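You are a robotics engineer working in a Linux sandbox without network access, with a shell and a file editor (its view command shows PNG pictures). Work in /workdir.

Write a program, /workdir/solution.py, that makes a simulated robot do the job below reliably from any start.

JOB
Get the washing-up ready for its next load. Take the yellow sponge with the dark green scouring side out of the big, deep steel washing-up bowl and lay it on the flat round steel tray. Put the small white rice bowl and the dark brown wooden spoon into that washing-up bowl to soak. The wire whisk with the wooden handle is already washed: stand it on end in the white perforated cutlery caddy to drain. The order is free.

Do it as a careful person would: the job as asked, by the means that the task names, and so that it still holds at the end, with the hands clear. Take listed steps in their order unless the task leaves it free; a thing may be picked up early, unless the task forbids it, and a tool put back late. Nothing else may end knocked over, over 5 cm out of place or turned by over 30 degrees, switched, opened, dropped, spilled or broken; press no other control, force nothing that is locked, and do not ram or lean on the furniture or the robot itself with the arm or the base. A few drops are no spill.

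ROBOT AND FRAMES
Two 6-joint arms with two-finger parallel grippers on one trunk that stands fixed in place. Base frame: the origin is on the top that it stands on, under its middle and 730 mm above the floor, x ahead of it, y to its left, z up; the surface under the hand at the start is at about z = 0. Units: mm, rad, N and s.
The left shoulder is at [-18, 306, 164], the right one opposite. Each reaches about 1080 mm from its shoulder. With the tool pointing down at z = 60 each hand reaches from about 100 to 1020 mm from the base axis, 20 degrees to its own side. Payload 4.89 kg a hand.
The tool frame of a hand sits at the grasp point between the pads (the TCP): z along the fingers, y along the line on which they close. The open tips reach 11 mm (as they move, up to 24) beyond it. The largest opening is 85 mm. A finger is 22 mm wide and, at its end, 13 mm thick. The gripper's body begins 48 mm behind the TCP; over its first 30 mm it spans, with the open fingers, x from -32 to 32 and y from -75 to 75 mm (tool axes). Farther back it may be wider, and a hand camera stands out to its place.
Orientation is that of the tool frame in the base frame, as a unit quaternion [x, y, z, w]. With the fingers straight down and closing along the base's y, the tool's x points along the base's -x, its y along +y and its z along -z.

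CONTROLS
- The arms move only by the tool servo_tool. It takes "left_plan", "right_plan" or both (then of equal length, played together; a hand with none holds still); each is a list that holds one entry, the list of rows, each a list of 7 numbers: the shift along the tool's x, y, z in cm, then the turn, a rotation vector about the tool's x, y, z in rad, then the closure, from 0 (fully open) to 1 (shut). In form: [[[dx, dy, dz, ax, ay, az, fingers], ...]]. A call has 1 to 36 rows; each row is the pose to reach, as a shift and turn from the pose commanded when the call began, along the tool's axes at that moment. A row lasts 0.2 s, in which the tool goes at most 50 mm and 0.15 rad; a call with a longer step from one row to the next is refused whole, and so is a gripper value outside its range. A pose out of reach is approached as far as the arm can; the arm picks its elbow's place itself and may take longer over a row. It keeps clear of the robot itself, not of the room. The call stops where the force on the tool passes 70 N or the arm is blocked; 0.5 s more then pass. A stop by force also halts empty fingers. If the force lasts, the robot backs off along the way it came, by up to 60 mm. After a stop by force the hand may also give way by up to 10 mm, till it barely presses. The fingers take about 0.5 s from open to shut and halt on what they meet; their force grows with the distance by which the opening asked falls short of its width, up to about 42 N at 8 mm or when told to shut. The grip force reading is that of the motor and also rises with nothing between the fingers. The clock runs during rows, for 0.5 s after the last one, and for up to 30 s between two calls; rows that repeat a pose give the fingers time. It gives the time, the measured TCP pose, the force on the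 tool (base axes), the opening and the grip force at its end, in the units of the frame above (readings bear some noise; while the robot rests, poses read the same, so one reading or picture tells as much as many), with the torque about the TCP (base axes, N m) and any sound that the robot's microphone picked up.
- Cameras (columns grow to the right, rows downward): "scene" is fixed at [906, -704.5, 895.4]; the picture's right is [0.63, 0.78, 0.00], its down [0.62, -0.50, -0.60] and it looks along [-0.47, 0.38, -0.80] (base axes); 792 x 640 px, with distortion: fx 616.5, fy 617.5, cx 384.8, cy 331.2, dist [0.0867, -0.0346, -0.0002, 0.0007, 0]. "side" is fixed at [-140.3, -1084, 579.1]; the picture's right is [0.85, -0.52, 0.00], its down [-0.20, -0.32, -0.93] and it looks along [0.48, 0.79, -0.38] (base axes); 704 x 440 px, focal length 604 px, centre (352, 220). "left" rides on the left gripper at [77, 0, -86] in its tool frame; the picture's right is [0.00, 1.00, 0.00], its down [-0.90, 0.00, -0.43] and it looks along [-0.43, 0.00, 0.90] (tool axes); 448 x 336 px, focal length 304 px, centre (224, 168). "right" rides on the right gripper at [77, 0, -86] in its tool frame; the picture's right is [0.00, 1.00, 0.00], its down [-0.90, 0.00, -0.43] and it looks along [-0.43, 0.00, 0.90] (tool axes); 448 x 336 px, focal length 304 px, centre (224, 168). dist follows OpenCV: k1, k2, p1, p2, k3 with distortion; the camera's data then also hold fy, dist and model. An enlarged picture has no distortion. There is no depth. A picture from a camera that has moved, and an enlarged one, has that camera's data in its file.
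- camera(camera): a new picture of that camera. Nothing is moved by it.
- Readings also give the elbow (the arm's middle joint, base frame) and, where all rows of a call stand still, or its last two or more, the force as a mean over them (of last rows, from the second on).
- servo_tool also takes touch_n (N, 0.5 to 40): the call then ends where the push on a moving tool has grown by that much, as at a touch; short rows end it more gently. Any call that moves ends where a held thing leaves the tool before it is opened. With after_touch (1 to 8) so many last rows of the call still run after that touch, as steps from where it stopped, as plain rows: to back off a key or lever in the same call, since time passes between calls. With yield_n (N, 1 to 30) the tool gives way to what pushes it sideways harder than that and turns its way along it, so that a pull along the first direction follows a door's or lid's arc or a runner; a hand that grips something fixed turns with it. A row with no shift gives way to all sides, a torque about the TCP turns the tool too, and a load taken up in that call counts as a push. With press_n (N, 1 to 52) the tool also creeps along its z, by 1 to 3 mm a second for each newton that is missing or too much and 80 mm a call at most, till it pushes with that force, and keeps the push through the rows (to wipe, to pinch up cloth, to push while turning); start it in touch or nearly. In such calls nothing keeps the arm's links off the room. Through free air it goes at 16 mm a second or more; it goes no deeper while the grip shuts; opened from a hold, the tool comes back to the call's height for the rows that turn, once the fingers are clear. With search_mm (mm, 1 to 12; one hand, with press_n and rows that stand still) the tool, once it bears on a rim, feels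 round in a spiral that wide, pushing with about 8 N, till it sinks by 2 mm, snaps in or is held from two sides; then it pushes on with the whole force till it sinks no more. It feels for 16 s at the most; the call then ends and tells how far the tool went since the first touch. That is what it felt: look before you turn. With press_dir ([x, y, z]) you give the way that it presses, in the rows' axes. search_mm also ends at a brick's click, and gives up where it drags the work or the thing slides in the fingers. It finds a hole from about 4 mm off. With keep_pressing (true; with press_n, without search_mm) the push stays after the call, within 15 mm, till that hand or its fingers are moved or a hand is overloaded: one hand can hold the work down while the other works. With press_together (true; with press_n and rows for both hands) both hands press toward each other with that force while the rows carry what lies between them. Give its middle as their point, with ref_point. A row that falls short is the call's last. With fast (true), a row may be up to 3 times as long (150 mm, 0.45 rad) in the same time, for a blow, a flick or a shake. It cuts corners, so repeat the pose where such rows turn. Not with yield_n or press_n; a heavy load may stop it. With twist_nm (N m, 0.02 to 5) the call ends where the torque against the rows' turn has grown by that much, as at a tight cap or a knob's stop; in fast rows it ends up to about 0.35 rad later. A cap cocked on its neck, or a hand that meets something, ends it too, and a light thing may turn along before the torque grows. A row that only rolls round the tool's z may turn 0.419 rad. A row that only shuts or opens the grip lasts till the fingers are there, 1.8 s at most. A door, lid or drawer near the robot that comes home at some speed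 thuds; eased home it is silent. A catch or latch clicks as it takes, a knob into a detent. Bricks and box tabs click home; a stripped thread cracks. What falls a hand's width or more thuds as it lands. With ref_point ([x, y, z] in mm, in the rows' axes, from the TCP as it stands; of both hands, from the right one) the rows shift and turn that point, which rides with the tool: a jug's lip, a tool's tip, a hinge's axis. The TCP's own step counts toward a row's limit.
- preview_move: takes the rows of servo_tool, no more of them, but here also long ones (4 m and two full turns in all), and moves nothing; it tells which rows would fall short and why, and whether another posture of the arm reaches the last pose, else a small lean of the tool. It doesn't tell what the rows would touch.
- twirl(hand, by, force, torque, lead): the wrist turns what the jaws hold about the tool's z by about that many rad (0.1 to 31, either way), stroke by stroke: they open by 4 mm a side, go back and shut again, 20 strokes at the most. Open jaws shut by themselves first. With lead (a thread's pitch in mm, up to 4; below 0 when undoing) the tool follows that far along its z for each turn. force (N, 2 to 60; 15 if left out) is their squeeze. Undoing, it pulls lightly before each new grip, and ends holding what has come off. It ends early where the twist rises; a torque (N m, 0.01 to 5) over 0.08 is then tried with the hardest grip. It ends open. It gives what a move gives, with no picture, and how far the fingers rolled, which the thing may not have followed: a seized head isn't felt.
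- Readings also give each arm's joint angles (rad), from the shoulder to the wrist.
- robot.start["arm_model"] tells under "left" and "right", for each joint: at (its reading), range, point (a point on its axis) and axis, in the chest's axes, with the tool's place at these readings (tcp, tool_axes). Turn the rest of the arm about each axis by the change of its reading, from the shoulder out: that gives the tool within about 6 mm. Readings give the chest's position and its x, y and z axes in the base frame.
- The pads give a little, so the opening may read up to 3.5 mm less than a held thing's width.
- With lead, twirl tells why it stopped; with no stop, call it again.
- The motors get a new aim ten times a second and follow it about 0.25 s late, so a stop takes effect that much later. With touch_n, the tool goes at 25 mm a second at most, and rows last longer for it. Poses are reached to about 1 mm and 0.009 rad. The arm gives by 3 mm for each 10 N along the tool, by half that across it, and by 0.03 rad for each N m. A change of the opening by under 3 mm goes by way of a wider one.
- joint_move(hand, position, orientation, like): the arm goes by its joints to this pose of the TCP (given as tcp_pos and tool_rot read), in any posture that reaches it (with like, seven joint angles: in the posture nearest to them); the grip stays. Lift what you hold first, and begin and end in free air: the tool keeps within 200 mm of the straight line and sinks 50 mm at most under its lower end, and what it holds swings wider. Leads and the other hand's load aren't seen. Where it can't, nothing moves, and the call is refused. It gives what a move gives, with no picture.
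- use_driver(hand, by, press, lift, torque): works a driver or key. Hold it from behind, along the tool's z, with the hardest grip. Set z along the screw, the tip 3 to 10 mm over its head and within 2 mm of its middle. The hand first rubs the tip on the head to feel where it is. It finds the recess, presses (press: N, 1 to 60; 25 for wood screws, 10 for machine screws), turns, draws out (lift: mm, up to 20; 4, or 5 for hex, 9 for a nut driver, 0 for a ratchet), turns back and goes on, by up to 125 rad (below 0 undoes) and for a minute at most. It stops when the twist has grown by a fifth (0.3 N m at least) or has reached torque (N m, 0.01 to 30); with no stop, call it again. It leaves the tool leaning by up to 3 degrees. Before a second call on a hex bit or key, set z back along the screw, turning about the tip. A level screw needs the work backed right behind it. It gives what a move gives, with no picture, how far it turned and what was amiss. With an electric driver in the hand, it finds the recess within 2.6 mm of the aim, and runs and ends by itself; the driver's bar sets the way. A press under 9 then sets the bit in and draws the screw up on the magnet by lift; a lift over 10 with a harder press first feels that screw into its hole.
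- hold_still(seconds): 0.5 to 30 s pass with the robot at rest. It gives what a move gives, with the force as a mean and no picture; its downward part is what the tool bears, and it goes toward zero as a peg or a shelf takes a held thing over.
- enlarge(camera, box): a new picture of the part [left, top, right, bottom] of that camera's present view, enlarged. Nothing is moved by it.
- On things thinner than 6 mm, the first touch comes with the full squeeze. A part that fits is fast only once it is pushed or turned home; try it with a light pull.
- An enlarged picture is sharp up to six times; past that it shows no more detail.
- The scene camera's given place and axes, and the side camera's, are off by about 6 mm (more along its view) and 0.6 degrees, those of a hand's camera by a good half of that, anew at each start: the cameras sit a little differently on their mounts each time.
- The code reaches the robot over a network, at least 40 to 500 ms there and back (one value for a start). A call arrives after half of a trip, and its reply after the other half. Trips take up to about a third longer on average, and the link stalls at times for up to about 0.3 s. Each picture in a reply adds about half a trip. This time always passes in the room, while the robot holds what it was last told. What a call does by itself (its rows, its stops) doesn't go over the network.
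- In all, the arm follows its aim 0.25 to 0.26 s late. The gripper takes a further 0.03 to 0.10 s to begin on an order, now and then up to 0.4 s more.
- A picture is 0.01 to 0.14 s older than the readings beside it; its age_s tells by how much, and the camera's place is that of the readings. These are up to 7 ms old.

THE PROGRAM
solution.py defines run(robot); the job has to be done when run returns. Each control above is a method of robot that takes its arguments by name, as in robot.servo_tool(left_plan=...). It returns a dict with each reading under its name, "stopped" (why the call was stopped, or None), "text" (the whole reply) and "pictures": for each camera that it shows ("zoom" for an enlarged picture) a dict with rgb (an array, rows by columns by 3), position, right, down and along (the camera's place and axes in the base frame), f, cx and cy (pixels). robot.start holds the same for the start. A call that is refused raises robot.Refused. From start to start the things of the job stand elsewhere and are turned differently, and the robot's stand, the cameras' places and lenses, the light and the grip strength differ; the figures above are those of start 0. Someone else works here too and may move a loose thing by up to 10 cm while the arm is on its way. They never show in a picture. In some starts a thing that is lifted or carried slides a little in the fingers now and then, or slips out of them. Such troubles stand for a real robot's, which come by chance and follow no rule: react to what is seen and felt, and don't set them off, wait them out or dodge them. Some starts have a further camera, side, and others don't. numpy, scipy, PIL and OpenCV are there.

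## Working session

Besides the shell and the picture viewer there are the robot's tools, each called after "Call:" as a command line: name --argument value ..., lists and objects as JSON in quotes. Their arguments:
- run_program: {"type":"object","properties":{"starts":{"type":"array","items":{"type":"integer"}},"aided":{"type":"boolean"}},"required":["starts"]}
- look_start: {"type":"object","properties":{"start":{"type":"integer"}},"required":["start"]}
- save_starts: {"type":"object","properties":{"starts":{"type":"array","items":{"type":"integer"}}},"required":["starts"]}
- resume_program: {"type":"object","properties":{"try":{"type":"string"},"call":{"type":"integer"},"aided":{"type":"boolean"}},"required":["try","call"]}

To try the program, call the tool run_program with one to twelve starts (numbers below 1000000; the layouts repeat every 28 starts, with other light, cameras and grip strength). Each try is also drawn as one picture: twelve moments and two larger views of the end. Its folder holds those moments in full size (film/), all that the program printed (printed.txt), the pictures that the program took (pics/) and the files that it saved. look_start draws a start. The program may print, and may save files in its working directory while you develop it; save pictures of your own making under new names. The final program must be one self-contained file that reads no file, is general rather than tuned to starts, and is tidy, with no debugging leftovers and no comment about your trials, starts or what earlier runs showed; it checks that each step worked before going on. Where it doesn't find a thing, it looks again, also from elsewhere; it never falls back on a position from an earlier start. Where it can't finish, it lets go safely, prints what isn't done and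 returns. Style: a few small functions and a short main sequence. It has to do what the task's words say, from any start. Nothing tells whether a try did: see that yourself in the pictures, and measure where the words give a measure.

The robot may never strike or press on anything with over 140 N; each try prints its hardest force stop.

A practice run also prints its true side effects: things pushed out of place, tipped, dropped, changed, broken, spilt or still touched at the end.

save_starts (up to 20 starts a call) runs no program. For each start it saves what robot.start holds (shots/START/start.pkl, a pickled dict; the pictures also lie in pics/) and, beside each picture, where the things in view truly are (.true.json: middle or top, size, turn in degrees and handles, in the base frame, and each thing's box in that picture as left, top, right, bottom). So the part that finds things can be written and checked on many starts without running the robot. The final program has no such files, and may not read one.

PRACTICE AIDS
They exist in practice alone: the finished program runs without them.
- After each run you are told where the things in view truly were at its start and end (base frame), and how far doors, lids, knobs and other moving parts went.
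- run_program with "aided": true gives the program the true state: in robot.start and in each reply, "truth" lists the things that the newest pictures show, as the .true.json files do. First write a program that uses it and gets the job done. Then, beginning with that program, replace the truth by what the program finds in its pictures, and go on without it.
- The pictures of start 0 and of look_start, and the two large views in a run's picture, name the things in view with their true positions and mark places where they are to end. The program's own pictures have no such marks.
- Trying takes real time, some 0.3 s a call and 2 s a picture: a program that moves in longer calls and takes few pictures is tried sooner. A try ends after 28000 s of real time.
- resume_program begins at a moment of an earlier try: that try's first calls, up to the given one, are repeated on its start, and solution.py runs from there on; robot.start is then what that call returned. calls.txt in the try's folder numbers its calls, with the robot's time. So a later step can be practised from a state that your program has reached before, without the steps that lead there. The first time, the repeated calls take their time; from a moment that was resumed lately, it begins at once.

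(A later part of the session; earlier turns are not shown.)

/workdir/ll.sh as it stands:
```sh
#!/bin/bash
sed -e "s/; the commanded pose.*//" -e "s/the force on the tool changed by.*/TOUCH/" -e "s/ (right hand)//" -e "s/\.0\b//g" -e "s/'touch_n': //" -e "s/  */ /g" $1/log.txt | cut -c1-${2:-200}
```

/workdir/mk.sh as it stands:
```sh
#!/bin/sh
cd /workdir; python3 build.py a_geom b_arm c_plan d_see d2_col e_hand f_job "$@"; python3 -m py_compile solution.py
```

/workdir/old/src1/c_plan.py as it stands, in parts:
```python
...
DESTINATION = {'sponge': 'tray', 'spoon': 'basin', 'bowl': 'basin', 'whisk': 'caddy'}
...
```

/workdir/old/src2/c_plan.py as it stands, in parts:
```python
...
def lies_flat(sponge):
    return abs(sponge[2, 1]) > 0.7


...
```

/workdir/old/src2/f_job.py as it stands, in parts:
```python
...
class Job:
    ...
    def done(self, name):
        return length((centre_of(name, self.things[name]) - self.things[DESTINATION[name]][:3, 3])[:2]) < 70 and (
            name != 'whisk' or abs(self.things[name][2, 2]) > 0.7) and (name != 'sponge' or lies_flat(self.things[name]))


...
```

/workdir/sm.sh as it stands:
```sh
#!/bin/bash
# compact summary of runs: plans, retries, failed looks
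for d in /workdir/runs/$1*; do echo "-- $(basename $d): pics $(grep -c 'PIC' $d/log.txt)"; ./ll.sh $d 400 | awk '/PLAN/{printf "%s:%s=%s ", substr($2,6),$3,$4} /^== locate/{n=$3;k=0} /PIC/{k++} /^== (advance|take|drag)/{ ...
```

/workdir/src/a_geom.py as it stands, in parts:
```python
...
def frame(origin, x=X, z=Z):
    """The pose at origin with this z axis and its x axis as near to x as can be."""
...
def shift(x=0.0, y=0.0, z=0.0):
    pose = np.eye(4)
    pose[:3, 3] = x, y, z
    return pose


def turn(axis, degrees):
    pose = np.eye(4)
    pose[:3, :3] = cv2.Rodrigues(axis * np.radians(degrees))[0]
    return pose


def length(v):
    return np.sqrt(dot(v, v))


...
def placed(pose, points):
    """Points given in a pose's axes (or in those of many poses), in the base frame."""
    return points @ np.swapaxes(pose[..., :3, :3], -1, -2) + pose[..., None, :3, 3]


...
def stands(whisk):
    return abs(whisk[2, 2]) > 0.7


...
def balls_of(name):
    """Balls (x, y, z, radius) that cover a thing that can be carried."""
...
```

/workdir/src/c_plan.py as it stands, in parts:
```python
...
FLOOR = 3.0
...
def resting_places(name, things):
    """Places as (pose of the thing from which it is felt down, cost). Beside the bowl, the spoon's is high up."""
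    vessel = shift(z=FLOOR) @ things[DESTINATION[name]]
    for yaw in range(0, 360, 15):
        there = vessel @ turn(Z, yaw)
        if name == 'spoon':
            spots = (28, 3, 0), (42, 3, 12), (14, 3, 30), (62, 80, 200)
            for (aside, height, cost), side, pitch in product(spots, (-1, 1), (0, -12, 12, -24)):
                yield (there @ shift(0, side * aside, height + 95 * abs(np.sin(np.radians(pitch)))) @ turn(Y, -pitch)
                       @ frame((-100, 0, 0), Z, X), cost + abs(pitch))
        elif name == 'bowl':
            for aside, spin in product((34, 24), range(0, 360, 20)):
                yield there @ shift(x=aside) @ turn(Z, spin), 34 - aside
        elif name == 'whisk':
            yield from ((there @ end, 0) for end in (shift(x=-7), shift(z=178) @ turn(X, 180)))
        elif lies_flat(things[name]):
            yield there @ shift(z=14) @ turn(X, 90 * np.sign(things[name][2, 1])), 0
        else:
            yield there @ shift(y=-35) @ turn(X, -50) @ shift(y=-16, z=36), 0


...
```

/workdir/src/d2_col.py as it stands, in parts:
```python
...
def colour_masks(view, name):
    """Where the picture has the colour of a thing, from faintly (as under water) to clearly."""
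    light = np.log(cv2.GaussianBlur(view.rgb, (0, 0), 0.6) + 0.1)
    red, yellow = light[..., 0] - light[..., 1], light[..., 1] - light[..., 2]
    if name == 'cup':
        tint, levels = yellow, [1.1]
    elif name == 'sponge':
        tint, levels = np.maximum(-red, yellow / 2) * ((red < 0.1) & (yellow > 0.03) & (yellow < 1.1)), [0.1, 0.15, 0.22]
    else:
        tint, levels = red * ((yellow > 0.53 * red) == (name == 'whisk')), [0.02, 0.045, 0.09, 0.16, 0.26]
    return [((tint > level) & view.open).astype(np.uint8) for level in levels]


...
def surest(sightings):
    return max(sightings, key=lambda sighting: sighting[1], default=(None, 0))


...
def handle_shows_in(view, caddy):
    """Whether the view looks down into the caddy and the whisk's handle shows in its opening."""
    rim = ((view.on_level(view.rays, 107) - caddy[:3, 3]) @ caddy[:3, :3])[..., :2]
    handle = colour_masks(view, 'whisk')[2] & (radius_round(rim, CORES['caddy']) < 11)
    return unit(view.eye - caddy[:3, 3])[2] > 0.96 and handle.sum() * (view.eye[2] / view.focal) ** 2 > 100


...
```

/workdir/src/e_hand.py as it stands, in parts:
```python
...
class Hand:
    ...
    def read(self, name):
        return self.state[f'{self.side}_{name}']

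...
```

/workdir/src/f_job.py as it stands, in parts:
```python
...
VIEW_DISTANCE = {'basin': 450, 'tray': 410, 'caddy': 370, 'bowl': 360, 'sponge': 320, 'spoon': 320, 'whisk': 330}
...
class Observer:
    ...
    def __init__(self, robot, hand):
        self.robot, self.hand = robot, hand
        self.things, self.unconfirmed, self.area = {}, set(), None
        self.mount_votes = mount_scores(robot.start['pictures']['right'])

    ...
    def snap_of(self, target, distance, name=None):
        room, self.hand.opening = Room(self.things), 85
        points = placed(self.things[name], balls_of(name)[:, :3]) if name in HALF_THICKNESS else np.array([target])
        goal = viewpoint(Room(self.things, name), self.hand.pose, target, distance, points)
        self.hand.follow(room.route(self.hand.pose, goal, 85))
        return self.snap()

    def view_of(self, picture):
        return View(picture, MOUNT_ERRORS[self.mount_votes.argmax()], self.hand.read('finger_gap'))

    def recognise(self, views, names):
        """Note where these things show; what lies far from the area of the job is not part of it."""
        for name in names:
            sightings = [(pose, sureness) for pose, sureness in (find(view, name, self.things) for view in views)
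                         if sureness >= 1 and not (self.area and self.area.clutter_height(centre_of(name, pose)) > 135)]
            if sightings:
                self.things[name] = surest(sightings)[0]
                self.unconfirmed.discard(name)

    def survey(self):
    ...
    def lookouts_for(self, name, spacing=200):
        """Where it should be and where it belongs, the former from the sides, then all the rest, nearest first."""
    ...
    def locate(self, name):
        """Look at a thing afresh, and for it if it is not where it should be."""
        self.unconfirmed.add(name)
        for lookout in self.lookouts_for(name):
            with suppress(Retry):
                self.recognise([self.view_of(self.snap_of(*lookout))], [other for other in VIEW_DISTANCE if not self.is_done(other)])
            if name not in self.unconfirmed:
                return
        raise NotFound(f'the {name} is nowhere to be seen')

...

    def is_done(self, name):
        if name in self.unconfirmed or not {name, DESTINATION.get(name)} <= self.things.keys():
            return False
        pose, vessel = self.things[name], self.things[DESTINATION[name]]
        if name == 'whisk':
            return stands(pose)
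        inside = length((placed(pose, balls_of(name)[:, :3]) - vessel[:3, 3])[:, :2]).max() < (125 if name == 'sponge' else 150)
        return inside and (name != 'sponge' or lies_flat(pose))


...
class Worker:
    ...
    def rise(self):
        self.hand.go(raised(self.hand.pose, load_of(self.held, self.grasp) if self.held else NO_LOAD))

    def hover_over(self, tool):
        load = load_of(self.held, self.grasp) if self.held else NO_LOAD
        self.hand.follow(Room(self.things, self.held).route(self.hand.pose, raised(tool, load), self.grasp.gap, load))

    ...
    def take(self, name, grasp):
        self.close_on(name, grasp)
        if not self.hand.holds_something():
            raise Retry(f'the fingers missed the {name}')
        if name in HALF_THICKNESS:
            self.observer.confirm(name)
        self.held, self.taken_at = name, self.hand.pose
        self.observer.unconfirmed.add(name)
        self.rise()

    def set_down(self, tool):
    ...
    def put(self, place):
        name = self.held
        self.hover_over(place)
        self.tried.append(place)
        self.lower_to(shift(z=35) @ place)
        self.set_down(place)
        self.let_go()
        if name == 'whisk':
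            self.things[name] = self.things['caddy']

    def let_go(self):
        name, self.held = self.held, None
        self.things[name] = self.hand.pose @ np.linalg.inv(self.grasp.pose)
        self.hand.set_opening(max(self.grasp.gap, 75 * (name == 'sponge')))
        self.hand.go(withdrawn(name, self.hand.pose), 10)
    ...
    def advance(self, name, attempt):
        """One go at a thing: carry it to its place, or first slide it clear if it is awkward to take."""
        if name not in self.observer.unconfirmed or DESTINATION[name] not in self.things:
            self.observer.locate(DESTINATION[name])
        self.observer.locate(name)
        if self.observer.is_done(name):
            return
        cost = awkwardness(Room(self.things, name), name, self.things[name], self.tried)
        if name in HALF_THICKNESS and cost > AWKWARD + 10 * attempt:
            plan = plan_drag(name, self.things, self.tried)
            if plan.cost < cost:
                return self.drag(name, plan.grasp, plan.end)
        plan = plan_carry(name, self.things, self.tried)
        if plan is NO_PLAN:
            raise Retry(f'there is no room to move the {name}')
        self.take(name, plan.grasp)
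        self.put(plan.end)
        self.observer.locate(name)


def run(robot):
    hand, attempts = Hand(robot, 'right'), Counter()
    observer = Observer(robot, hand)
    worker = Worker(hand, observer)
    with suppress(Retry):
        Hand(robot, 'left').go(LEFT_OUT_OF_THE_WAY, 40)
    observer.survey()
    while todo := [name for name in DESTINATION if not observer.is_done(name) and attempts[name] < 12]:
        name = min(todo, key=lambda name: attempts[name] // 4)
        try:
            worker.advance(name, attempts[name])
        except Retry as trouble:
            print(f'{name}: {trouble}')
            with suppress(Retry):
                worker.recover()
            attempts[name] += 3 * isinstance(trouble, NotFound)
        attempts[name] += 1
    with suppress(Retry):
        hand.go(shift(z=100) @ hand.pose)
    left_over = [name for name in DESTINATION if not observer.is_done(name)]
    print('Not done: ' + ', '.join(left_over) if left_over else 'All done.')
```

View /tmp/m.png

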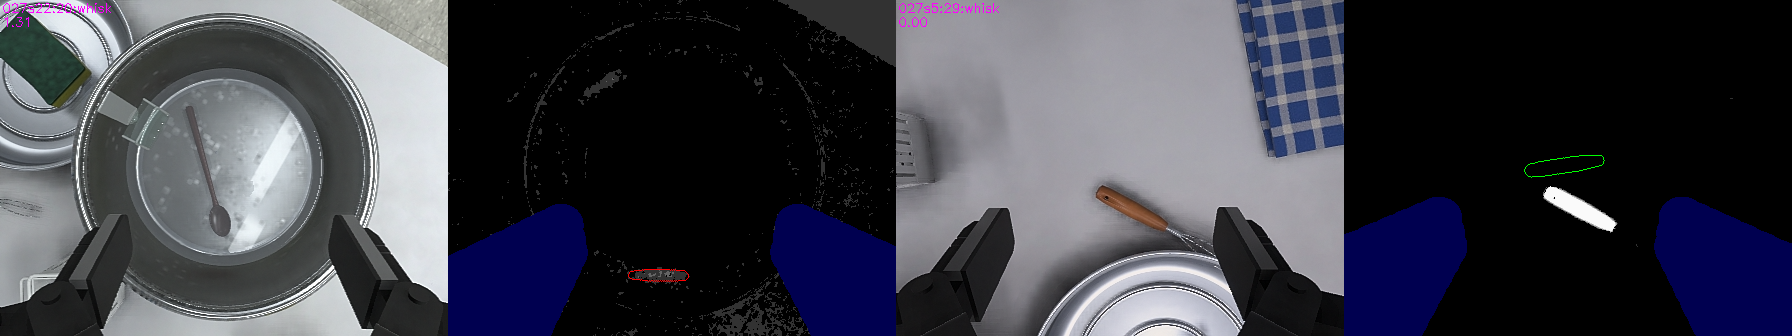

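```bash
cd /workdir; cat > ed.py <<'E'
def edit(p,*pairs):
    s=open(p).read()
    for a,b in pairs:
        assert s.count(a)==1,(p,a,s.count(a)); s=s.replace(a,b)
    open(p,'w').write(s)
E
python3 - <<'E'
from ed import edit
edit('src/d2_col.py',
("""        tint, levels = red * ((yellow > 0.53 * red) == (name == 'whisk')), [0.02, 0.045, 0.09, 0.16, 0.26]
""","""        tint = red * ((yellow > 0.53 * red) == (name == 'whisk'))
        levels = [0.02, 0.045] * (name == 'spoon') + [0.09, 0.16, 0.26]
"""),
("colour_masks(view, 'whisk')[2]","colour_masks(view, 'whisk')[0]"))
edit('src/c_plan.py',
("""            for aside, spin in product((34, 24), range(0, 360, 20)):
                yield there @ shift(x=aside) @ turn(Z, spin), 34 - aside
""","""            for (aside, height, cost), spin in product(((34, 0, 0), (24, 0, 10), (34, 16, 90)), range(0, 360, 20)):
                yield there @ shift(aside, 0, height) @ turn(Z, spin), cost
"""),
('''"""Places as (pose of the thing from which it is felt down, cost). Beside the bowl, the spoon's is high up."""''',
 '''"""Places as (pose of the thing from which it is felt down, cost); the high ones are for a crowded basin."""'''))
edit('src/f_job.py',
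("self.things, self.unconfirmed, self.area = {}, set(), None","self.things, self.done, self.area = {}, set(), None"),
('''        """Note where these things show; what lies far from the area of the job is not part of it."""
        for name in names:
''','''        """Note where these things show, and return which do. What lies far from the job's area is not part of it."""
        found = {}
        for name in names:
'''),
("""                self.things[name] = surest(sightings)[0]
                self.unconfirmed.discard(name)
""","""                found[name] = self.things[name] = surest(sightings)[0]
        return found
"""),
("""        self.unconfirmed.add(name)
        for lookout in self.lookouts_for(name):
            with suppress(Retry):
                self.recognise([self.view_of(self.snap_of(*lookout))], [other for other in VIEW_DISTANCE if not self.is_done(other)])
            if name not in self.unconfirmed:
                return
""","""        names = [other for other in VIEW_DISTANCE if other not in self.done]
        for lookout in self.lookouts_for(name):
            with suppress(Retry):
                if name in self.recognise([self.view_of(self.snap_of(*lookout))], names):
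                    return
"""),
("""    def is_done(self, name):
        if name in self.unconfirmed or not {name, DESTINATION.get(name)} <= self.things.keys():
            return False
        pose, vessel = self.things[name], self.things[DESTINATION[name]]
        if name == 'whisk':
            return stands(pose)
        inside = length((placed(pose, balls_of(name)[:, :3]) - vessel[:3, 3])[:, :2]).max() < (125 if name == 'sponge' else 150)
        return inside and (name != 'sponge' or lies_flat(pose))
""",'''    def check_off(self, name):
        """Look whether a thing is where it belongs."""
        self.locate(name)
        pose, vessel = self.things[name], self.things[DESTINATION[name]]
        spread = length((placed(pose, balls_of(name)[:, :3]) - vessel[:3, 3])[:, :2]).max()
        if {'whisk': stands(pose), 'sponge': spread < 125 and lies_flat(pose)}.get(name, spread < 150):
            self.done.add(name)
        return name in self.done
'''),
("""        self.observer.unconfirmed.add(name)
        self.rise()
""","""        self.rise()
"""),
("""        self.let_go()
        if name == 'whisk':
            self.things[name] = self.things['caddy']

    def let_go(self):
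        name, self.held = self.held, None
        self.things[name] = self.hand.pose @ np.linalg.inv(self.grasp.pose)
""","""        self.let_go()

    def let_go(self):
        name, self.held = self.held, None
        pose = self.hand.pose @ np.linalg.inv(self.grasp.pose)
        fallen_flat = frame((*pose[:2, 3], 2 * FLOOR), Z, pose[:3, 2] * (1, 1, 0))
        self.things[name] = {'spoon': fallen_flat, 'whisk': self.things[DESTINATION[name]]}.get(name, pose)
"""),
("""        name = self.held
        self.hover_over(place)
""","""        self.hover_over(place)
"""),
("""        if name not in self.observer.unconfirmed or DESTINATION[name] not in self.things:
            self.observer.locate(DESTINATION[name])
        self.observer.locate(name)
        if self.observer.is_done(name):
            return
""","""        self.observer.locate(DESTINATION[name])
        if self.observer.check_off(name):
            return
"""),
("""        self.put(plan.end)
        self.observer.locate(name)
""","""        self.put(plan.end)
        self.observer.check_off(name)
"""),
("if not observer.is_done(name) and attempts[name] < 12]","if name not in observer.done and attempts[name] < 12]"),
("for name in DESTINATION if not observer.is_done(name)]\n    print","for name in DESTINATION if name not in observer.done]\n    print"))
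E
./mk.sh shim_log; grep -n "unconfirmed\|is_done" src/*.py | grep -v exp
```

```text
(no output)
```

Call:
run_program --starts '[33,34,42,44,46,47,48,35,31,45]'

```text
start 33: the program ran to its end; ended at 429 s after 150 calls; force stops 0; side effects: none; picture: runs/028_start33/film.png
truly, at the start (base frame, mm): scouring sponge middle [645.0, -421.0, 41.0]; round steel tray top [585.0, -100.0, 3.0], turned -90.0 degrees; rice bowl middle [40.0, -192.0, 31.0], turned 89.0 degrees; steel washing bowl top [595.0, -427.0, 3.0], turned -90.0 degrees; wooden eating spoon middle [244.0, -141.0, 4.0], turned 112.0 degrees; wire egg whisk middle [404.0, -67.0, 9.0], turned 88.0 degrees; plastic cup middle [400.0, -650.0, 56.0], turned -90.0 degrees; chopping board middle [516.0, -893.0, 160.0], turned 0.0 degrees; chopping board middle [525.0, -893.0, 160.0], turned 0.0 degrees; steel washing bowl middle [595.0, -407.0, 69.0], turned -90.0 degrees; round steel tray middle [585.0, -100.0, 20.0], turned -90.0 degrees; cutlery caddy middle [286.0, -355.0, 54.0], turned 180.0 degrees
truly, at the end (base frame, mm): scouring sponge middle [598.0, -103.0, 24.0]; round steel tray top [586.0, -100.0, 3.0], turned -90.0 degrees; rice bowl middle [615.0, -401.0, 35.0], turned -131.0 degrees; steel washing bowl top [595.0, -427.0, 3.0], turned -90.0 degrees; wooden eating spoon middle [570.0, -423.0, 8.0], turned 105.0 degrees; wire egg whisk middle [290.0, -365.0, 92.0], turned 61.0 degrees; cutlery caddy top [291.0, -355.0, 2.0], turned -179.0 degrees; spray bottle trigger middle [198.0, 542.0, 225.0], turned to -0.0 degrees (shut 0.0, open 20.0); cutlery caddy middle [286.0, -355.0, 54.0], turned 180.0 degrees; spray bottle middle [230.0, 560.0,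 135.0], turned 30.0 degrees; steel washing bowl middle [595.0, -407.0, 69.0], turned -90.0 degrees
truly, parts that move: spray bottle trigger turns from 0 (shut) to 20 (open) degrees: -0 at the start, -0 to -0 on the way, -0 at the end
whisk: the fingers missed the whisk
All done.

start 34: the program ran to its end; ended at 300 s after 113 calls; force stops 0; side effects: none; picture: runs/028_start34/film.png
truly, at the start (base frame, mm): scouring sponge middle [645.0, -521.0, 41.0]; round steel tray top [585.0, -200.0, 3.0], turned -90.0 degrees; rice bowl middle [132.0, -210.0, 31.0], turned 57.0 degrees; steel washing bowl top [595.0, -527.0, 3.0], turned -90.0 degrees; wooden eating spoon middle [300.0, -230.0, 4.0], turned -90.0 degrees; wire egg whisk middle [388.0, -246.0, 9.0], turned -90.0 degrees; steel washing bowl middle [595.0, -507.0, 69.0], turned -90.0 degrees; lid middle [595.0, 255.0, 282.0], turned 90.0 degrees; cutlery caddy middle [253.0, -519.0, 54.0], turned -10.0 degrees; measuring jug middle [500.0, 120.0, 73.0], turned 60.0 degrees; plastic cup middle [400.0, -750.0, 56.0], turned -90.0 degrees
truly, at the end (base frame, mm): scouring sponge middle [600.0, -200.0, 24.0]; round steel tray top [585.0, -200.0, 3.0], turned -90.0 degrees; rice bowl middle [601.0, -522.0, 35.0], turned -142.0 degrees; steel washing bowl top [595.0, -527.0, 3.0], turned -90.0 degrees; wooden eating spoon middle [578.0, -484.0, 8.0], turned -135.0 degrees; wire egg whisk middle [244.0, -525.0, 92.0], turned -89.0 degrees; cutlery caddy top [248.0, -518.0, 2.0], turned -9.0 degrees; spray bottle trigger middle [198.0, 442.0, 225.0], turned to -0.0 degrees (shut 0.0, open 20.0); cutlery caddy middle [253.0, -519.0, 54.0], turned -10.0 degrees; steel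 washing bowl middle [595.0, -507.0, 69.0], turned -90.0 degrees; plastic cup middle [400.0, -750.0, 56.0], turned -90.0 degrees; spray bottle middle [230.0, 460.0, 135.0], turned 30.0 degrees
truly, parts that move: spray bottle trigger turns from 0 (shut) to 20 (open) degrees: -0 at the start, -0 to -0 on the way, -0 at the end
bowl: the bowl has moved
All done.

start 42: the program ran to its end; ended at 330 s after 113 calls; force stops 0; side effects: none; picture: runs/028_start42/film.png
truly, at the start (base frame, mm): scouring sponge middle [645.0, -521.0, 41.0]; round steel tray top [685.0, -160.0, 3.0], turned 5.0 degrees; rice bowl middle [98.0, -183.0, 31.0], turned 18.0 degrees; steel washing bowl top [595.0, -527.0, 3.0], turned -90.0 degrees; wooden eating spoon middle [308.0, -341.0, 4.0], turned 96.0 degrees; wire egg whisk middle [388.0, -246.0, 9.0], turned -90.0 degrees; cutlery caddy top [270.0, -570.0, 2.0], turned 29.0 degrees; lid middle [595.0, 255.0, 282.0], turned 90.0 degrees; measuring jug middle [500.0, 120.0, 73.0], turned 60.0 degrees; round steel tray middle [685.0, -160.0, 20.0], turned 5.0 degrees; olive oil bottle middle [595.0, 255.0, 144.0], turned 90.0 degrees; plastic cup middle [400.0, -750.0, 56.0], turned -90.0 degrees; mug middle [780.0, 82.0, 48.0], turned -90.0 degrees; cutlery caddy middle [274.0, -568.0, 54.0], turned 28.0 degrees; steel washing bowl middle [595.0, -507.0, 69.0], turned -90.0 degrees
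truly, at the end (base frame, mm): scouring sponge middle [699.0, -169.0, 24.0]; round steel tray top [682.0, -159.0, 3.0], turned 5.0 degrees; rice bowl middle [612.0, -509.0, 35.0], turned 71.0 degrees; steel washing bowl top [594.0, -523.0, 3.0], turned -90.0 degrees; wooden eating spoon middle [568.0, -508.0, 8.0], turned 69.0 degrees; wire egg whisk middle [269.0, -568.0, 92.0], turned -7.0 degrees; cutlery caddy top [270.0, -570.0, 2.0], turned 29.0 degrees; spray bottle trigger middle [198.0, 442.0, 225.0], turned to -0.0 degrees (shut 0.0, open 20.0); cutlery caddy middle [274.0, -568.0, 54.0], turned 28.0 degrees; plastic cup middle [400.0, -750.0, 56.0], turned -90.0 degrees; spray bottle middle [230.0, 460.0, 135.0], turned 30.0 degrees; steel washing bowl middle [594.0, -503.0, 69.0], turned -90.0 degrees; lid middle [595.0, 255.0, 282.0], turned 90.0 degrees
truly, parts that move: spray bottle trigger turns from 0 (shut) to 20 (open) degrees: -0 at the start, -0 to -0 on the way, -0 at the end
bowl: stopped in row 7 (right hand): the held thing left the tool; the commanded pose is now the measured one
All done.

start 44: the program ran to its end; ended at 276 s after 100 calls; force stops 0; side effects: none; picture: runs/028_start44/film.png
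truly, at the start (base frame, mm): scouring sponge middle [645.0, -421.0, 41.0]; round steel tray top [585.0, -100.0, 3.0], turned -90.0 degrees; rice bowl middle [198.0, -47.0, 31.0], turned -40.0 degrees; steel washing bowl top [595.0, -427.0, 3.0], turned -90.0 degrees; wooden eating spoon middle [335.0, -107.0, 4.0], turned -98.0 degrees; wire egg whisk middle [388.0, -146.0, 9.0], turned -90.0 degrees; cutlery caddy top [234.0, -278.0, 2.0], turned 22.0 degrees; round steel tray middle [585.0, -100.0, 20.0], turned -90.0 degrees; steel washing bowl middle [595.0, -407.0, 69.0], turned -90.0 degrees; measuring jug middle [500.0, 220.0, 73.0], turned 60.0 degrees; plastic cup middle [400.0, -650.0, 56.0], turned -90.0 degrees; lid middle [595.0, 355.0, 282.0], turned 90.0 degrees
truly, at the end (base frame, mm): scouring sponge middle [602.0, -103.0, 24.0]; round steel tray top [585.0, -100.0, 3.0], turned -90.0 degrees; rice bowl middle [593.0, -429.0, 35.0], turned 18.0 degrees; steel washing bowl top [595.0, -427.0, 3.0], turned -90.0 degrees; wooden eating spoon middle [607.0, -394.0, 8.0], turned 171.0 degrees; wire egg whisk middle [227.0, -281.0, 92.0], turned 76.0 degrees; cutlery caddy top [234.0, -278.0, 2.0], turned 22.0 degrees; spray bottle trigger middle [198.0, 542.0, 225.0], turned to -0.0 degrees (shut 0.0, open 20.0); cutlery caddy middle [239.0, -276.0, 54.0], turned 21.0 degrees; lid middle [595.0, 355.0, 282.0], turned 90.0 degrees; spray bottle middle [230.0, 560.0, 135.0], turned 30.0 degrees
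truly, parts that move: spray bottle trigger turns from 0 (shut) to 20 (open) degrees: -0 at the start, -0 to -0 on the way, -0 at the end
All done.

start 46: the program ran to its end; ended at 258 s after 100 calls; force stops 0; side effects: none; picture: runs/028_start46/film.png
truly, at the start (base frame, mm): scouring sponge middle [645.0, -421.0, 41.0]; round steel tray top [585.0, -100.0, 3.0], turned -90.0 degrees; rice bowl middle [-11.0, -163.0, 31.0], turned 24.0 degrees; steel washing bowl top [595.0, -427.0, 3.0], turned -90.0 degrees; wooden eating spoon middle [239.0, -235.0, 4.0], turned -1.0 degrees; wire egg whisk middle [370.0, -49.0, 9.0], turned 71.0 degrees; cutlery caddy top [308.0, -342.0, 2.0], turned 151.0 degrees; plastic cup middle [400.0, -650.0, 56.0], turned -90.0 degrees; steel washing bowl middle [595.0, -407.0, 69.0], turned -90.0 degrees; cutlery caddy middle [304.0, -340.0, 54.0], turned 150.0 degrees; round steel tray middle [585.0, -100.0, 20.0], turned -90.0 degrees; measuring jug middle [500.0, 220.0, 73.0], turned 60.0 degrees; lid middle [595.0, 355.0, 282.0], turned 90.0 degrees
truly, at the end (base frame, mm): scouring sponge middle [595.0, -98.0, 24.0]; round steel tray top [584.0, -100.0, 3.0], turned -90.0 degrees; rice bowl middle [606.0, -417.0, 35.0], turned -129.0 degrees; steel washing bowl top [595.0, -427.0, 3.0], turned -90.0 degrees; wooden eating spoon middle [566.0, -403.0, 8.0], turned 75.0 degrees; wire egg whisk middle [303.0, -350.0, 92.0], turned 124.0 degrees; cutlery caddy top [308.0, -341.0, 2.0], turned 151.0 degrees; spray bottle trigger middle [198.0, 542.0, 225.0], turned to -0.0 degrees (shut 0.0, open 20.0); cutlery caddy middle [304.0, -338.0, 54.0], turned 150.0 degrees; lid middle [595.0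, 355.0, 282.0], turned 90.0 degrees; spray bottle middle [230.0, 560.0, 135.0], turned 30.0 degrees; steel washing bowl middle [595.0, -407.0, 69.0], turned -90.0 degrees; plastic cup middle [400.0, -650.0, 56.0], turned -90.0 degrees
truly, parts that move: spray bottle trigger turns from 0 (shut) to 20 (open) degrees: -0 at the start, -0 to -0 on the way, -0 at the end
All done.

start 47: the program ran to its end; ended at 265 s after 101 calls; force stops 0; side effects: none; picture: runs/028_start47/film.png
truly, at the start (base frame, mm): scouring sponge middle [645.0, -421.0, 41.0]; round steel tray top [585.0, -100.0, 3.0], turned -90.0 degrees; rice bowl middle [11.0, -211.0, 31.0], turned -62.0 degrees; steel washing bowl top [595.0, -427.0, 3.0], turned -90.0 degrees; wooden eating spoon middle [297.0, -94.0, 4.0], turned 92.0 degrees; wire egg whisk middle [356.0, -135.0, 9.0], turned -83.0 degrees; cutlery caddy top [282.0, -409.0, 2.0], turned 163.0 degrees; cutlery caddy middle [277.0, -408.0, 54.0], turned 162.0 degrees; plastic cup middle [400.0, -650.0, 56.0], turned -90.0 degrees; round steel tray middle [585.0, -100.0, 20.0], turned -90.0 degrees; steel washing bowl middle [595.0, -407.0, 69.0], turned -90.0 degrees; measuring jug middle [500.0, 220.0, 73.0], turned 60.0 degrees
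truly, at the end (base frame, mm): scouring sponge middle [599.0, -100.0, 24.0]; round steel tray top [585.0, -100.0, 3.0], turned -90.0 degrees; rice bowl middle [614.0, -406.0, 35.0], turned 93.0 degrees; steel washing bowl top [595.0, -427.0, 3.0], turned -90.0 degrees; wooden eating spoon middle [571.0, -416.0, 8.0], turned 105.0 degrees; wire egg whisk middle [278.0, -417.0, 92.0], turned -126.0 degrees; cutlery caddy top [282.0, -409.0, 2.0], turned 163.0 degrees; cutlery caddy middle [277.0, -407.0, 54.0], turned 162.0 degrees; lid middle [595.0, 355.0, 282.0], turned 90.0 degrees; plastic cup middle [400.0, -650.0, 56.0], turned -90.0 degrees; steel washing bowl middle [595.0, -407.0, 69.0], turned -90.0 degrees
All done.

start 48: the program ran to its end; ended at 312 s after 113 calls; force stops 0; side effects: none; picture: runs/028_start48/film.png
truly, at the start (base frame, mm): scouring sponge middle [645.0, -421.0, 41.0]; round steel tray top [585.0, -100.0, 3.0], turned -90.0 degrees; rice bowl middle [80.0, -211.0, 31.0], turned -144.0 degrees; steel washing bowl top [595.0, -427.0, 3.0], turned -90.0 degrees; wooden eating spoon middle [225.0, -89.0, 4.0], turned -91.0 degrees; wire egg whisk middle [291.0, -44.0, 9.0], turned -78.0 degrees; cutlery caddy top [216.0, -382.0, 2.0], turned 53.0 degrees; cutlery caddy middle [219.0, -378.0, 54.0], turned 52.0 degrees; round steel tray middle [585.0, -100.0, 20.0], turned -90.0 degrees
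truly, at the end (base frame, mm): scouring sponge middle [598.0, -108.0, 24.0]; round steel tray top [581.0, -100.0, 3.0], turned -90.0 degrees; rice bowl middle [604.0, -427.0, 35.0], turned -114.0 degrees; steel washing bowl top [595.0, -427.0, 3.0], turned -90.0 degrees; wooden eating spoon middle [588.0, -381.0, 8.0], turned -150.0 degrees; wire egg whisk middle [208.0, -390.0, 92.0], turned 135.0 degrees; cutlery caddy top [216.0, -382.0, 2.0], turned 53.0 degrees; spray bottle trigger middle [198.0, 542.0, 225.0], turned to -0.0 degrees (shut 0.0, open 20.0); cutlery caddy middle [219.0, -378.0, 54.0], turned 52.0 degrees; lid middle [595.0, 355.0, 282.0], turned 90.0 degrees; spray bottle middle [230.0, 560.0, 135.0], turned 30.0 degrees
truly, parts that move: spray bottle trigger turns from 0 (shut) to 20 (open) degrees: -0 at the start, -0 to -0 on the way, -0 at the end
spoon: the fingers missed the spoon
All done.

start 35: the program ran to its end; ended at 363 s after 126 calls; force stops 0; side effects: none; picture: runs/028_start35/film.png
truly, at the start (base frame, mm): scouring sponge middle [645.0, -421.0, 41.0]; round steel tray top [585.0, -100.0, 3.0], turned -90.0 degrees; rice bowl middle [19.0, -241.0, 31.0], turned 88.0 degrees; steel washing bowl top [595.0, -427.0, 3.0], turned -90.0 degrees; wooden eating spoon middle [322.0, -226.0, 4.0], turned 148.0 degrees; wire egg whisk middle [163.0, -89.0, 9.0], turned -90.0 degrees; cutlery caddy top [256.0, -389.0, 2.0], turned 45.0 degrees; cutlery caddy middle [259.0, -386.0, 54.0], turned 44.0 degrees; plastic cup middle [400.0, -650.0, 56.0], turned -90.0 degrees; steel washing bowl middle [595.0, -407.0, 69.0], turned -90.0 degrees; lid middle [595.0, 355.0, 282.0], turned 90.0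 degrees
truly, at the end (base frame, mm): scouring sponge middle [601.0, -104.0, 24.0]; round steel tray top [585.0, -100.0, 3.0], turned -90.0 degrees; rice bowl middle [609.0, -390.0, 35.0], turned -146.0 degrees; steel washing bowl top [595.0, -427.0, 3.0], turned -90.0 degrees; wooden eating spoon middle [578.0, -428.0, 8.0], turned 135.0 degrees; wire egg whisk middle [252.0, -394.0, 92.0], turned 77.0 degrees; cutlery caddy top [256.0, -389.0, 2.0], turned 45.0 degrees; cutlery caddy middle [259.0, -386.0, 54.0], turned 44.0 degrees; lid middle [595.0, 355.0, 282.0], turned 90.0 degrees; plastic cup middle [400.0, -650.0, 56.0], turned -90.0 degrees; steel washing bowl middle [595.0, -407.0, 69.0], turned -90.0 degrees
spoon: the spoon has moved
All done.

start 31: the program ran to its end; ended at 389 s after 129 calls; force stops 0; side effects: none; picture: runs/028_start31/film.png
truly, at the start (base frame, mm): scouring sponge middle [595.0, -471.0, 41.0]; round steel tray top [672.0, -106.0, 3.0], turned 87.0 degrees; rice bowl middle [52.0, -181.0, 31.0], turned -123.0 degrees; steel washing bowl top [545.0, -477.0, 3.0], turned -90.0 degrees; wooden eating spoon middle [242.0, -255.0, 4.0], turned 121.0 degrees; wire egg whisk middle [420.0, -79.0, 9.0], turned 76.0 degrees; cutlery caddy top [304.0, -473.0, 2.0], turned 135.0 degrees; lid middle [545.0, 305.0, 282.0], turned 90.0 degrees; measuring jug middle [450.0, 170.0, 73.0], turned 60.0 degrees; round steel tray middle [672.0, -106.0, 20.0], turned 87.0 degrees; plastic cup middle [350.0, -700.0, 56.0], turned -90.0 degrees; mug middle [730.0, 132.0, 48.0], turned -90.0 degrees; olive oil bottle middle [545.0, 305.0, 144.0], turned 90.0 degrees; cutlery caddy middle [301.0, -469.0,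 54.0], turned 134.0 degrees; steel washing bowl middle [545.0, -457.0, 69.0], turned -90.0 degrees; chopping board middle [466.0, -943.0, 160.0], turned 0.0 degrees
truly, at the end (base frame, mm): scouring sponge middle [683.0, -109.0, 24.0]; round steel tray top [672.0, -106.0, 3.0], turned 87.0 degrees; rice bowl middle [559.0, -454.0, 35.0], turned 72.0 degrees; steel washing bowl top [545.0, -477.0, 3.0], turned -90.0 degrees; wooden eating spoon middle [517.0, -468.0, 8.0], turned 105.0 degrees; wire egg whisk middle [292.0, -471.0, 92.0], turned -65.0 degrees; cutlery caddy top [304.0, -473.0, 2.0], turned 135.0 degrees; cutlery caddy middle [301.0, -469.0, 54.0], turned 134.0 degrees; spray bottle trigger middle [148.0, 492.0, 225.0], turned to -0.0 degrees (shut 0.0, open 20.0); steel washing bowl middle [545.0, -457.0, 69.0], turned -90.0 degrees; lid middle [545.0, 305.0, 282.0], turned 90.0 degrees; plastic cup middle [350.0, -700.0, 56.0], turned -90.0 degrees; spray bottle middle [180.0, 510.0, 135.0], turned 30.0 degrees
truly, parts that move: spray bottle trigger turns from 0 (shut) to 20 (open) degrees: -0 at the start, -0 to -0 on the way, -0 at the end
spoon: the fingers missed the spoon
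All done.

start 45: the program ran to its end; ended at 528 s after 175 calls; force stops 0; side effects: none; picture: runs/028_start45/film.png
truly, at the start (base frame, mm): scouring sponge middle [645.0, -421.0, 41.0]; round steel tray top [585.0, -100.0, 3.0], turned -90.0 degrees; rice bowl middle [172.0, -101.0, 31.0], turned -77.0 degrees; steel washing bowl top [595.0, -427.0, 3.0], turned -90.0 degrees; wooden eating spoon middle [112.0, -254.0, 4.0], turned -5.0 degrees; wire egg whisk middle [352.0, -35.0, 9.0], turned 132.0 degrees; cutlery caddy top [248.0, -359.0, 2.0], turned -111.0 degrees; round steel tray middle [585.0, -100.0, 20.0], turned -90.0 degrees; plastic cup middle [400.0, -650.0, 56.0], turned -90.0 degrees; steel washing bowl middle [595.0, -407.0, 69.0], turned -90.0 degrees; cutlery caddy middle [246.0, -364.0, 54.0], turned -112.0 degrees; measuring jug middle [500.0, 220.0, 73.0], turned 60.0 degrees; lid middle [595.0, 355.0, 282.0], turned 90.0 degrees
truly, at the end (base frame, mm): scouring sponge middle [597.0, -101.0, 24.0]; round steel tray top [585.0, -100.0, 3.0], turned -90.0 degrees; rice bowl middle [610.0, -401.0, 35.0], turned 141.0 degrees; steel washing bowl top [595.0, -427.0, 3.0], turned -90.0 degrees; wooden eating spoon middle [570.0, -420.0, 8.0], turned -75.0 degrees; wire egg whisk middle [243.0, -367.0, 92.0], turned 44.0 degrees; cutlery caddy top [248.0, -359.0, 2.0], turned -111.0 degrees; cutlery caddy middle [246.0, -364.0, 54.0], turned -112.0 degrees; lid middle [595.0, 355.0, 282.0], turned 90.0 degrees; steel washing bowl middle [595.0, -407.0, 69.0], turned -90.0 degrees
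whisk: the whisk has moved
whisk: the whisk has moved
All done.
```

```bash
cd /workdir; cp -r src old/src6; ./sm.sh 028; cat > why.sh <<'E'
#!/bin/bash
# for each retry: the sightings before and after
for d in /workdir/runs/$1*; do ./ll.sh $d 200 | awk -v d=$(basename $d) '/^== advance/{n=$3} $1=="see" && $2==n {last2=last; last=$0; if(w){print "     after:",$0; w=0}} /gap/{g=$0} /RETRY in advance/{print d, $0; print "     before:",last2,"|",last; print "     ",g; w=1}' | cut -c1-170; done
E
chmod +x why.sh; ./why.sh 028
```

```text
-- 028_start31: pics 31
carry:sponge=16 carry:spoon=67 !(the fingers missed the spoon) carry:spoon=40 carry:bowl=41 drag:whisk=18 carry:whisk=57 
-- 028_start33: pics 36
carry:sponge=14 carry:spoon=43 carry:bowl=43 drag:whisk=66 carry:whisk=110 !(the fingers missed the whisk) drag:whisk=59 drag:whisk=43 [whisk looks 3] carry:whisk=38 
-- 028_start34: pics 30
carry:sponge=12 carry:spoon=46 carry:bowl=49 !(the bowl has moved) carry:bowl=50 carry:whisk=63 [whisk looks 3] 
-- 028_start35: pics 31
carry:sponge=14 carry:spoon=42 !(the spoon has moved) carry:spoon=41 carry:bowl=44 drag:whisk=17 carry:whisk=33 
-- 028_start42: pics 28
carry:sponge=15 carry:spoon=59 carry:bowl=53 !(stopped in row 7: the held thing left the too) carry:bowl=51 carry:whisk=43 
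-- 028_start44: pics 25
carry:sponge=14 carry:spoon=48 carry:bowl=58 carry:whisk=54 
-- 028_start45: pics 42
carry:sponge=14 drag:spoon=117 drag:spoon=130 drag:spoon=96 drag:spoon=149 carry:spoon=137 carry:bowl=43 carry:whisk=35 !(the whisk has moved) carry:whisk=65 !(the whisk has moved) carry:whisk=95 
-- 028_start46: pics 25
carry:sponge=15 carry:spoon=65 carry:bowl=41 carry:whisk=86 
-- 028_start47: pics 25
carry:sponge=15 carry:spoon=44 carry:bowl=44 carry:whisk=30 
-- 028_start48: pics 28
carry:sponge=14 carry:spoon=43 !(the fingers missed the spoon) carry:spoon=44 carry:bowl=45 carry:whisk=32 
028_start31 !! RETRY in advance the fingers missed the spoon
     before:  see spoon 14.5 [242, -256, 3] yaw 122 |  see spoon 12.2 [241, -257, 3] yaw 122
       140.4 3 [217, -218, 27.1] F [-0.3, -0.1, 0.1] gap 0.2 20 
     after:  see spoon 13 [325, -258, 3] yaw 125
028_start33 !! RETRY in advance the fingers missed the whisk
     before:  see whisk 68.4 [403, -111, 8] yaw 88 |  see whisk 15.6 [401, -113, 8] yaw 88
       249.4 3 [403.4, -49.8, 34.7] F [-0.1, 1.2, 3.4] gap 0.1 14.9 
     after:  see whisk 67.1 [401, -112, 8] yaw 87
028_start34 !! RETRY in advance the bowl has moved
     before:  see bowl 4 [134, -212, 0] yaw 0 |  see bowl 0.5 [70, -162, 0] yaw 0
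       166.3 17 {4} [187.8, -180.5, 113.6] F [0.3, 0.7, 0.1] gap 36.5 0.1 
     after:  see bowl 1.8 [70, -160, 0] yaw 0
028_start35 !! RETRY in advance the spoon has moved
     before:  see spoon 14.4 [326, -226, 3] yaw 149 |  see spoon 0 
       124.8 23 {4} [309.4, -216.7, 79.8] F [-0.7, -0.2, 0] gap 27.2 0.1 
     after:  see spoon 12.7 [380, -209, 3] yaw 157
028_start42 !! RETRY in advance stopped in row 7: the held thing left the tool
     before:  see bowl 3.6 [100, -186, 0] yaw 0 |  see bowl 2.9 [100, -184, 0] yaw 0
       182.3 10 [160.5, -182.4, 159] F [0.3, 1.3, -0.4] gap 0 32.3 stopped in row 7: the held thing left the tool
     after:  see bowl 1.6 [112, -182, 0] yaw 0
028_start45 !! RETRY in advance the whisk has moved
     before:  see whisk 11 [386, -77, 8] yaw 132 |  see whisk 0 
       420 3 [342.4, -28.5, 25.5] F [-0.1, -0.2, 2] gap 11.4 28.5 
     after:  see whisk 27.6 [380, -70, 9] yaw 133
028_start45 !! RETRY in advance the whisk has moved
     before:  see whisk 10.8 [386, -77, 8] yaw 133 |  see whisk 0 
       457.9 3 [341.3, -29.5, 25.7] F [-0.4, -0.5, 0.6] gap 11.9 29 
     after:  see whisk 24.6 [380, -70, 8] yaw 135
028_start48 !! RETRY in advance the fingers missed the spoon
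     before:  see spoon 7.4 [225, -86, 3] yaw -91 |  see spoon 5.6 [225, -87, 3] yaw -91
       124.9 3 [223.8, -84.7, 24.8] F [-0.5, 0.3, -0.2] gap 0 28.5 
     after:  see spoon 11 [161, -99, 3] yaw -74
```

View /workdir/runs/028_start45/film.png

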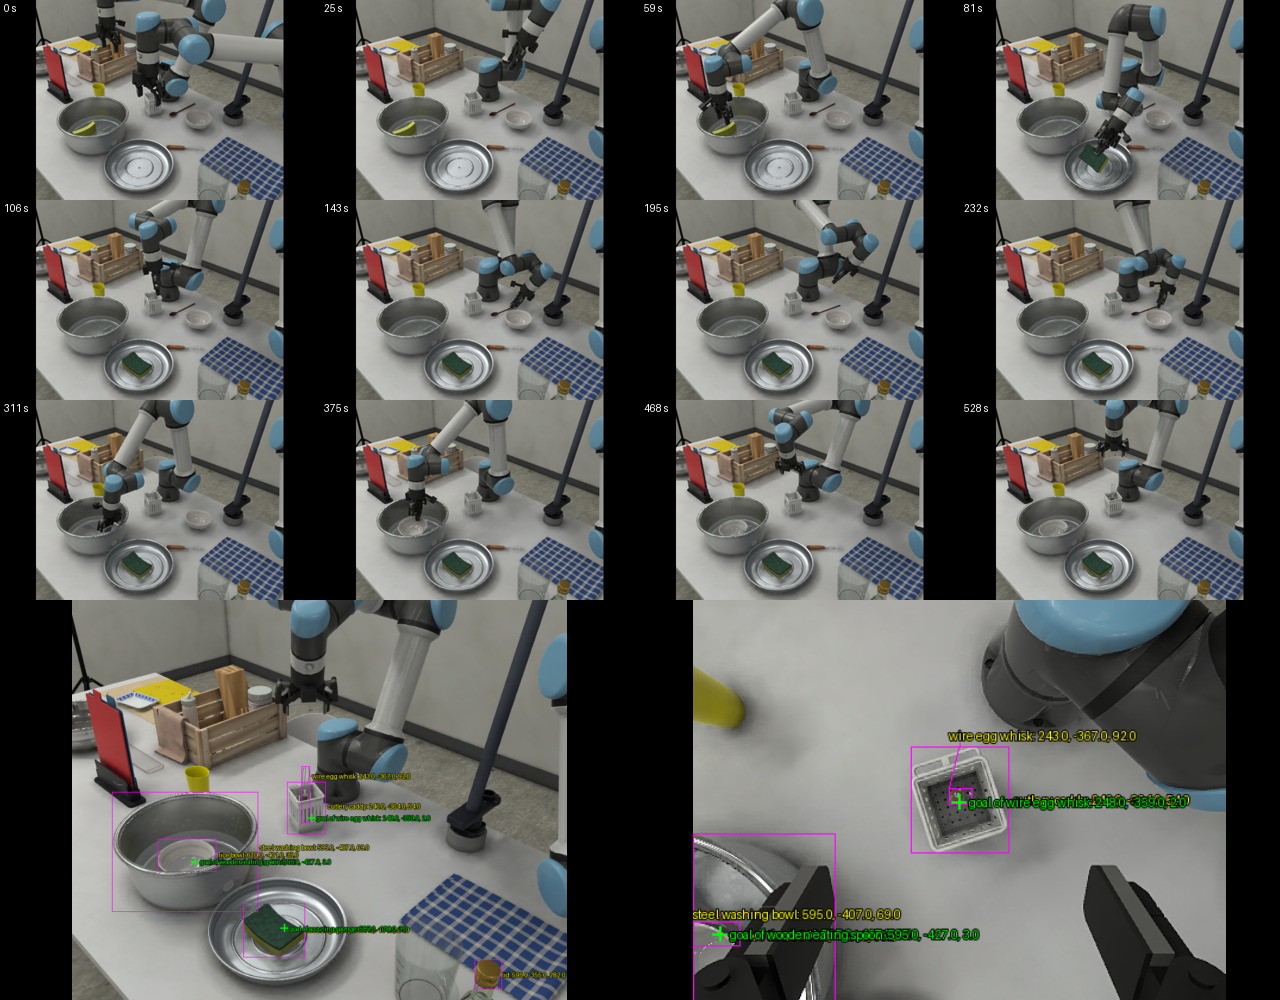

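```bash
cd /workdir; export OMP_NUM_THREADS=1 OPENBLAS_NUM_THREADS=1; ./ll.sh runs/028_start45 170 | grep -v "see \(basin\|tray\|caddy\|bowl\)" | awk '/advance spoon 0/{p=1} /advance bowl/{p=0} p' | grep "PLAN\|see spoon\|{6}\|gap [0-9]\.\|gap [12][0-9]\.* [0-9][0-9]\|RETRY" | head -40; ./ll.sh runs/028_start45 170 | awk '/advance whisk 0/{p=1} p' | grep "PLAN\|see whisk\|PIC\|RETRY in adv\|gap [0-9]\.\|gap 1" | head -40; python3 lk.py 028s45:32:whisk 028s45:33:whisk 028s45:40:whisk 028s45:41:whisk
```

```text
 see spoon 13.8 [108, -255, 3] yaw -5
 PLAN plan_drag spoon 117 ([20, -5, 49], (46, 24), 44, 'tilt', 32, [16, -150, 23]) 9.8s
 see spoon 14.4 [109, -256, 3] yaw -5
 142.9 22 {6} [51.4, -224.3, 30] F [0.1, -0.2, -0.8] gap 24.2 0 stopped in row 7: TOUCH
 see spoon 15.5 [105, -239, 3] yaw -11
 PLAN plan_drag spoon 130 ([20, -5, 69], (46, 24), 62, 'tilt', 32, [37, -213, 23]) 10.6s
 see spoon 11 [105, -240, 3] yaw -11
 190.4 9 {6} [48.1, -218.2, 31.3] F [1.8, 0, 4.1] gap 15.5 0.1 stopped in row 9: TOUCH
 see spoon 13.5 [100, -235, 3] yaw -14
 PLAN plan_drag spoon 96 ([20, -3, 12], (46, 24), 46, 'tilt', 16, [-2, -164, 23]) 9.4s
 see spoon 25.2 [99, -236, 3] yaw -14
 237.5 11 {6} [-3.5, -163.7, 28.7] F [-0.3, 0.7, 0.2] gap 24.2 0.2 
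 see spoon 12.6 [100, -235, 3] yaw -14
 PLAN plan_drag spoon 149 ([20, -5, 49], (46, 24), 43, 'tilt', 32, [22, -192, 23]) 11.2s
 PLAN plan_carry spoon 137 ([21, 0, 25], (28, 0), 95, 'tilt', 36, [553, -357, 95]) 0.5s
 see spoon 14.7 [100, -236, 3] yaw -14
 see spoon 42.6 [100, -237, 3] yaw -13
 see spoon 2.6 [569, -418, 3] yaw -75
 PIC 30 [ 247. -362. 369.] mount [1 0 3]
 PIC 31 [ 261. -143. 309.] mount [1 0 3]
 see whisk 33 [380, -70, 8] yaw 132
 PLAN plan_carry whisk 35 ([15, 0, 108], (24, 0), 2, 'tilt', 45, [251, -355, 111]) 0.3s
 PIC 32 [259. 63. 85.] mount [1 0 3]
 see whisk 11 [386, -77, 8] yaw 132
 420 3 [342.4, -28.5, 25.5] F [-0.1, -0.2, 2] gap 11.4 28.5 
 PIC 33 [265. 56. 32.] mount [1 0 3]
 see whisk 0 
!! RETRY in advance the whisk has moved
 PIC 34 [ 248. -363. 372.] mount [1 0 3]
 PIC 35 [386. -78. 339.] mount [1 0 3]
 see whisk 27.6 [380, -70, 9] yaw 133
 PLAN plan_carry whisk 65 ([15, 0, 108], (24, 0), 32, 'tilt', 45, [251, -353, 111]) 0.4s
 PIC 36 [257. 60. 86.] mount [1 0 3]
 see whisk 10.8 [386, -77, 8] yaw 133
 457.9 3 [341.3, -29.5, 25.7] F [-0.4, -0.5, 0.6] gap 11.9 29 
 PIC 37 [261. 52. 33.] mount [1 0 3]
 see whisk 0 
!! RETRY in advance the whisk has moved
 PIC 38 [ 246. -359. 371.] mount [1 0 3]
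 PIC 39 [385. -77. 338.] mount [1 0 3]
 see whisk 24.6 [380, -70, 8] yaw 135
 PLAN plan_carry whisk 95 ([15, 0, 108], (24, 0), 62, 'tilt', 45, [251, -353, 111]) 0.4s
 PIC 40 [253. 56. 86.] mount [1 0 3]
 see whisk 10.4 [384, -74, 9] yaw 135
 496 3 [337.2, -28.5, 25.7] F [0.2, -0.7, 0.5] gap 5.8 27.6 
 PIC 41 [255. 51. 32.] mount [1 0 3]
 see whisk 0 
 499.3 10 [337.7, -29.3, 194.7] F [0.4, -0.4, -0.5] gap 5.8 27.3 
 505.2 26 [249.4, -351.3, 279.7] F [0.6, -0.2, -0.7] gap 5.8 27.2 
 511.4 27 {4} [252.6, -353.6, 146.6] F [-0.5, 0.7, 0] gap 5.8 26.9 
 513.1 5 {4} [251.1, -353.5, 123.2] F [0.8, 0.5, -0.2] gap 5.8 27.3 
 516.1 18 {2} [250.9, -352.2, 109.4] F [0.6, 0.3, -0.6] gap 5.8 27 stopped in row 12: TOUCH
 PIC 42 [ 249. -362. 373.] mount [1 0 3]
 see whisk inf [248, -360, 44] yaw 0
```

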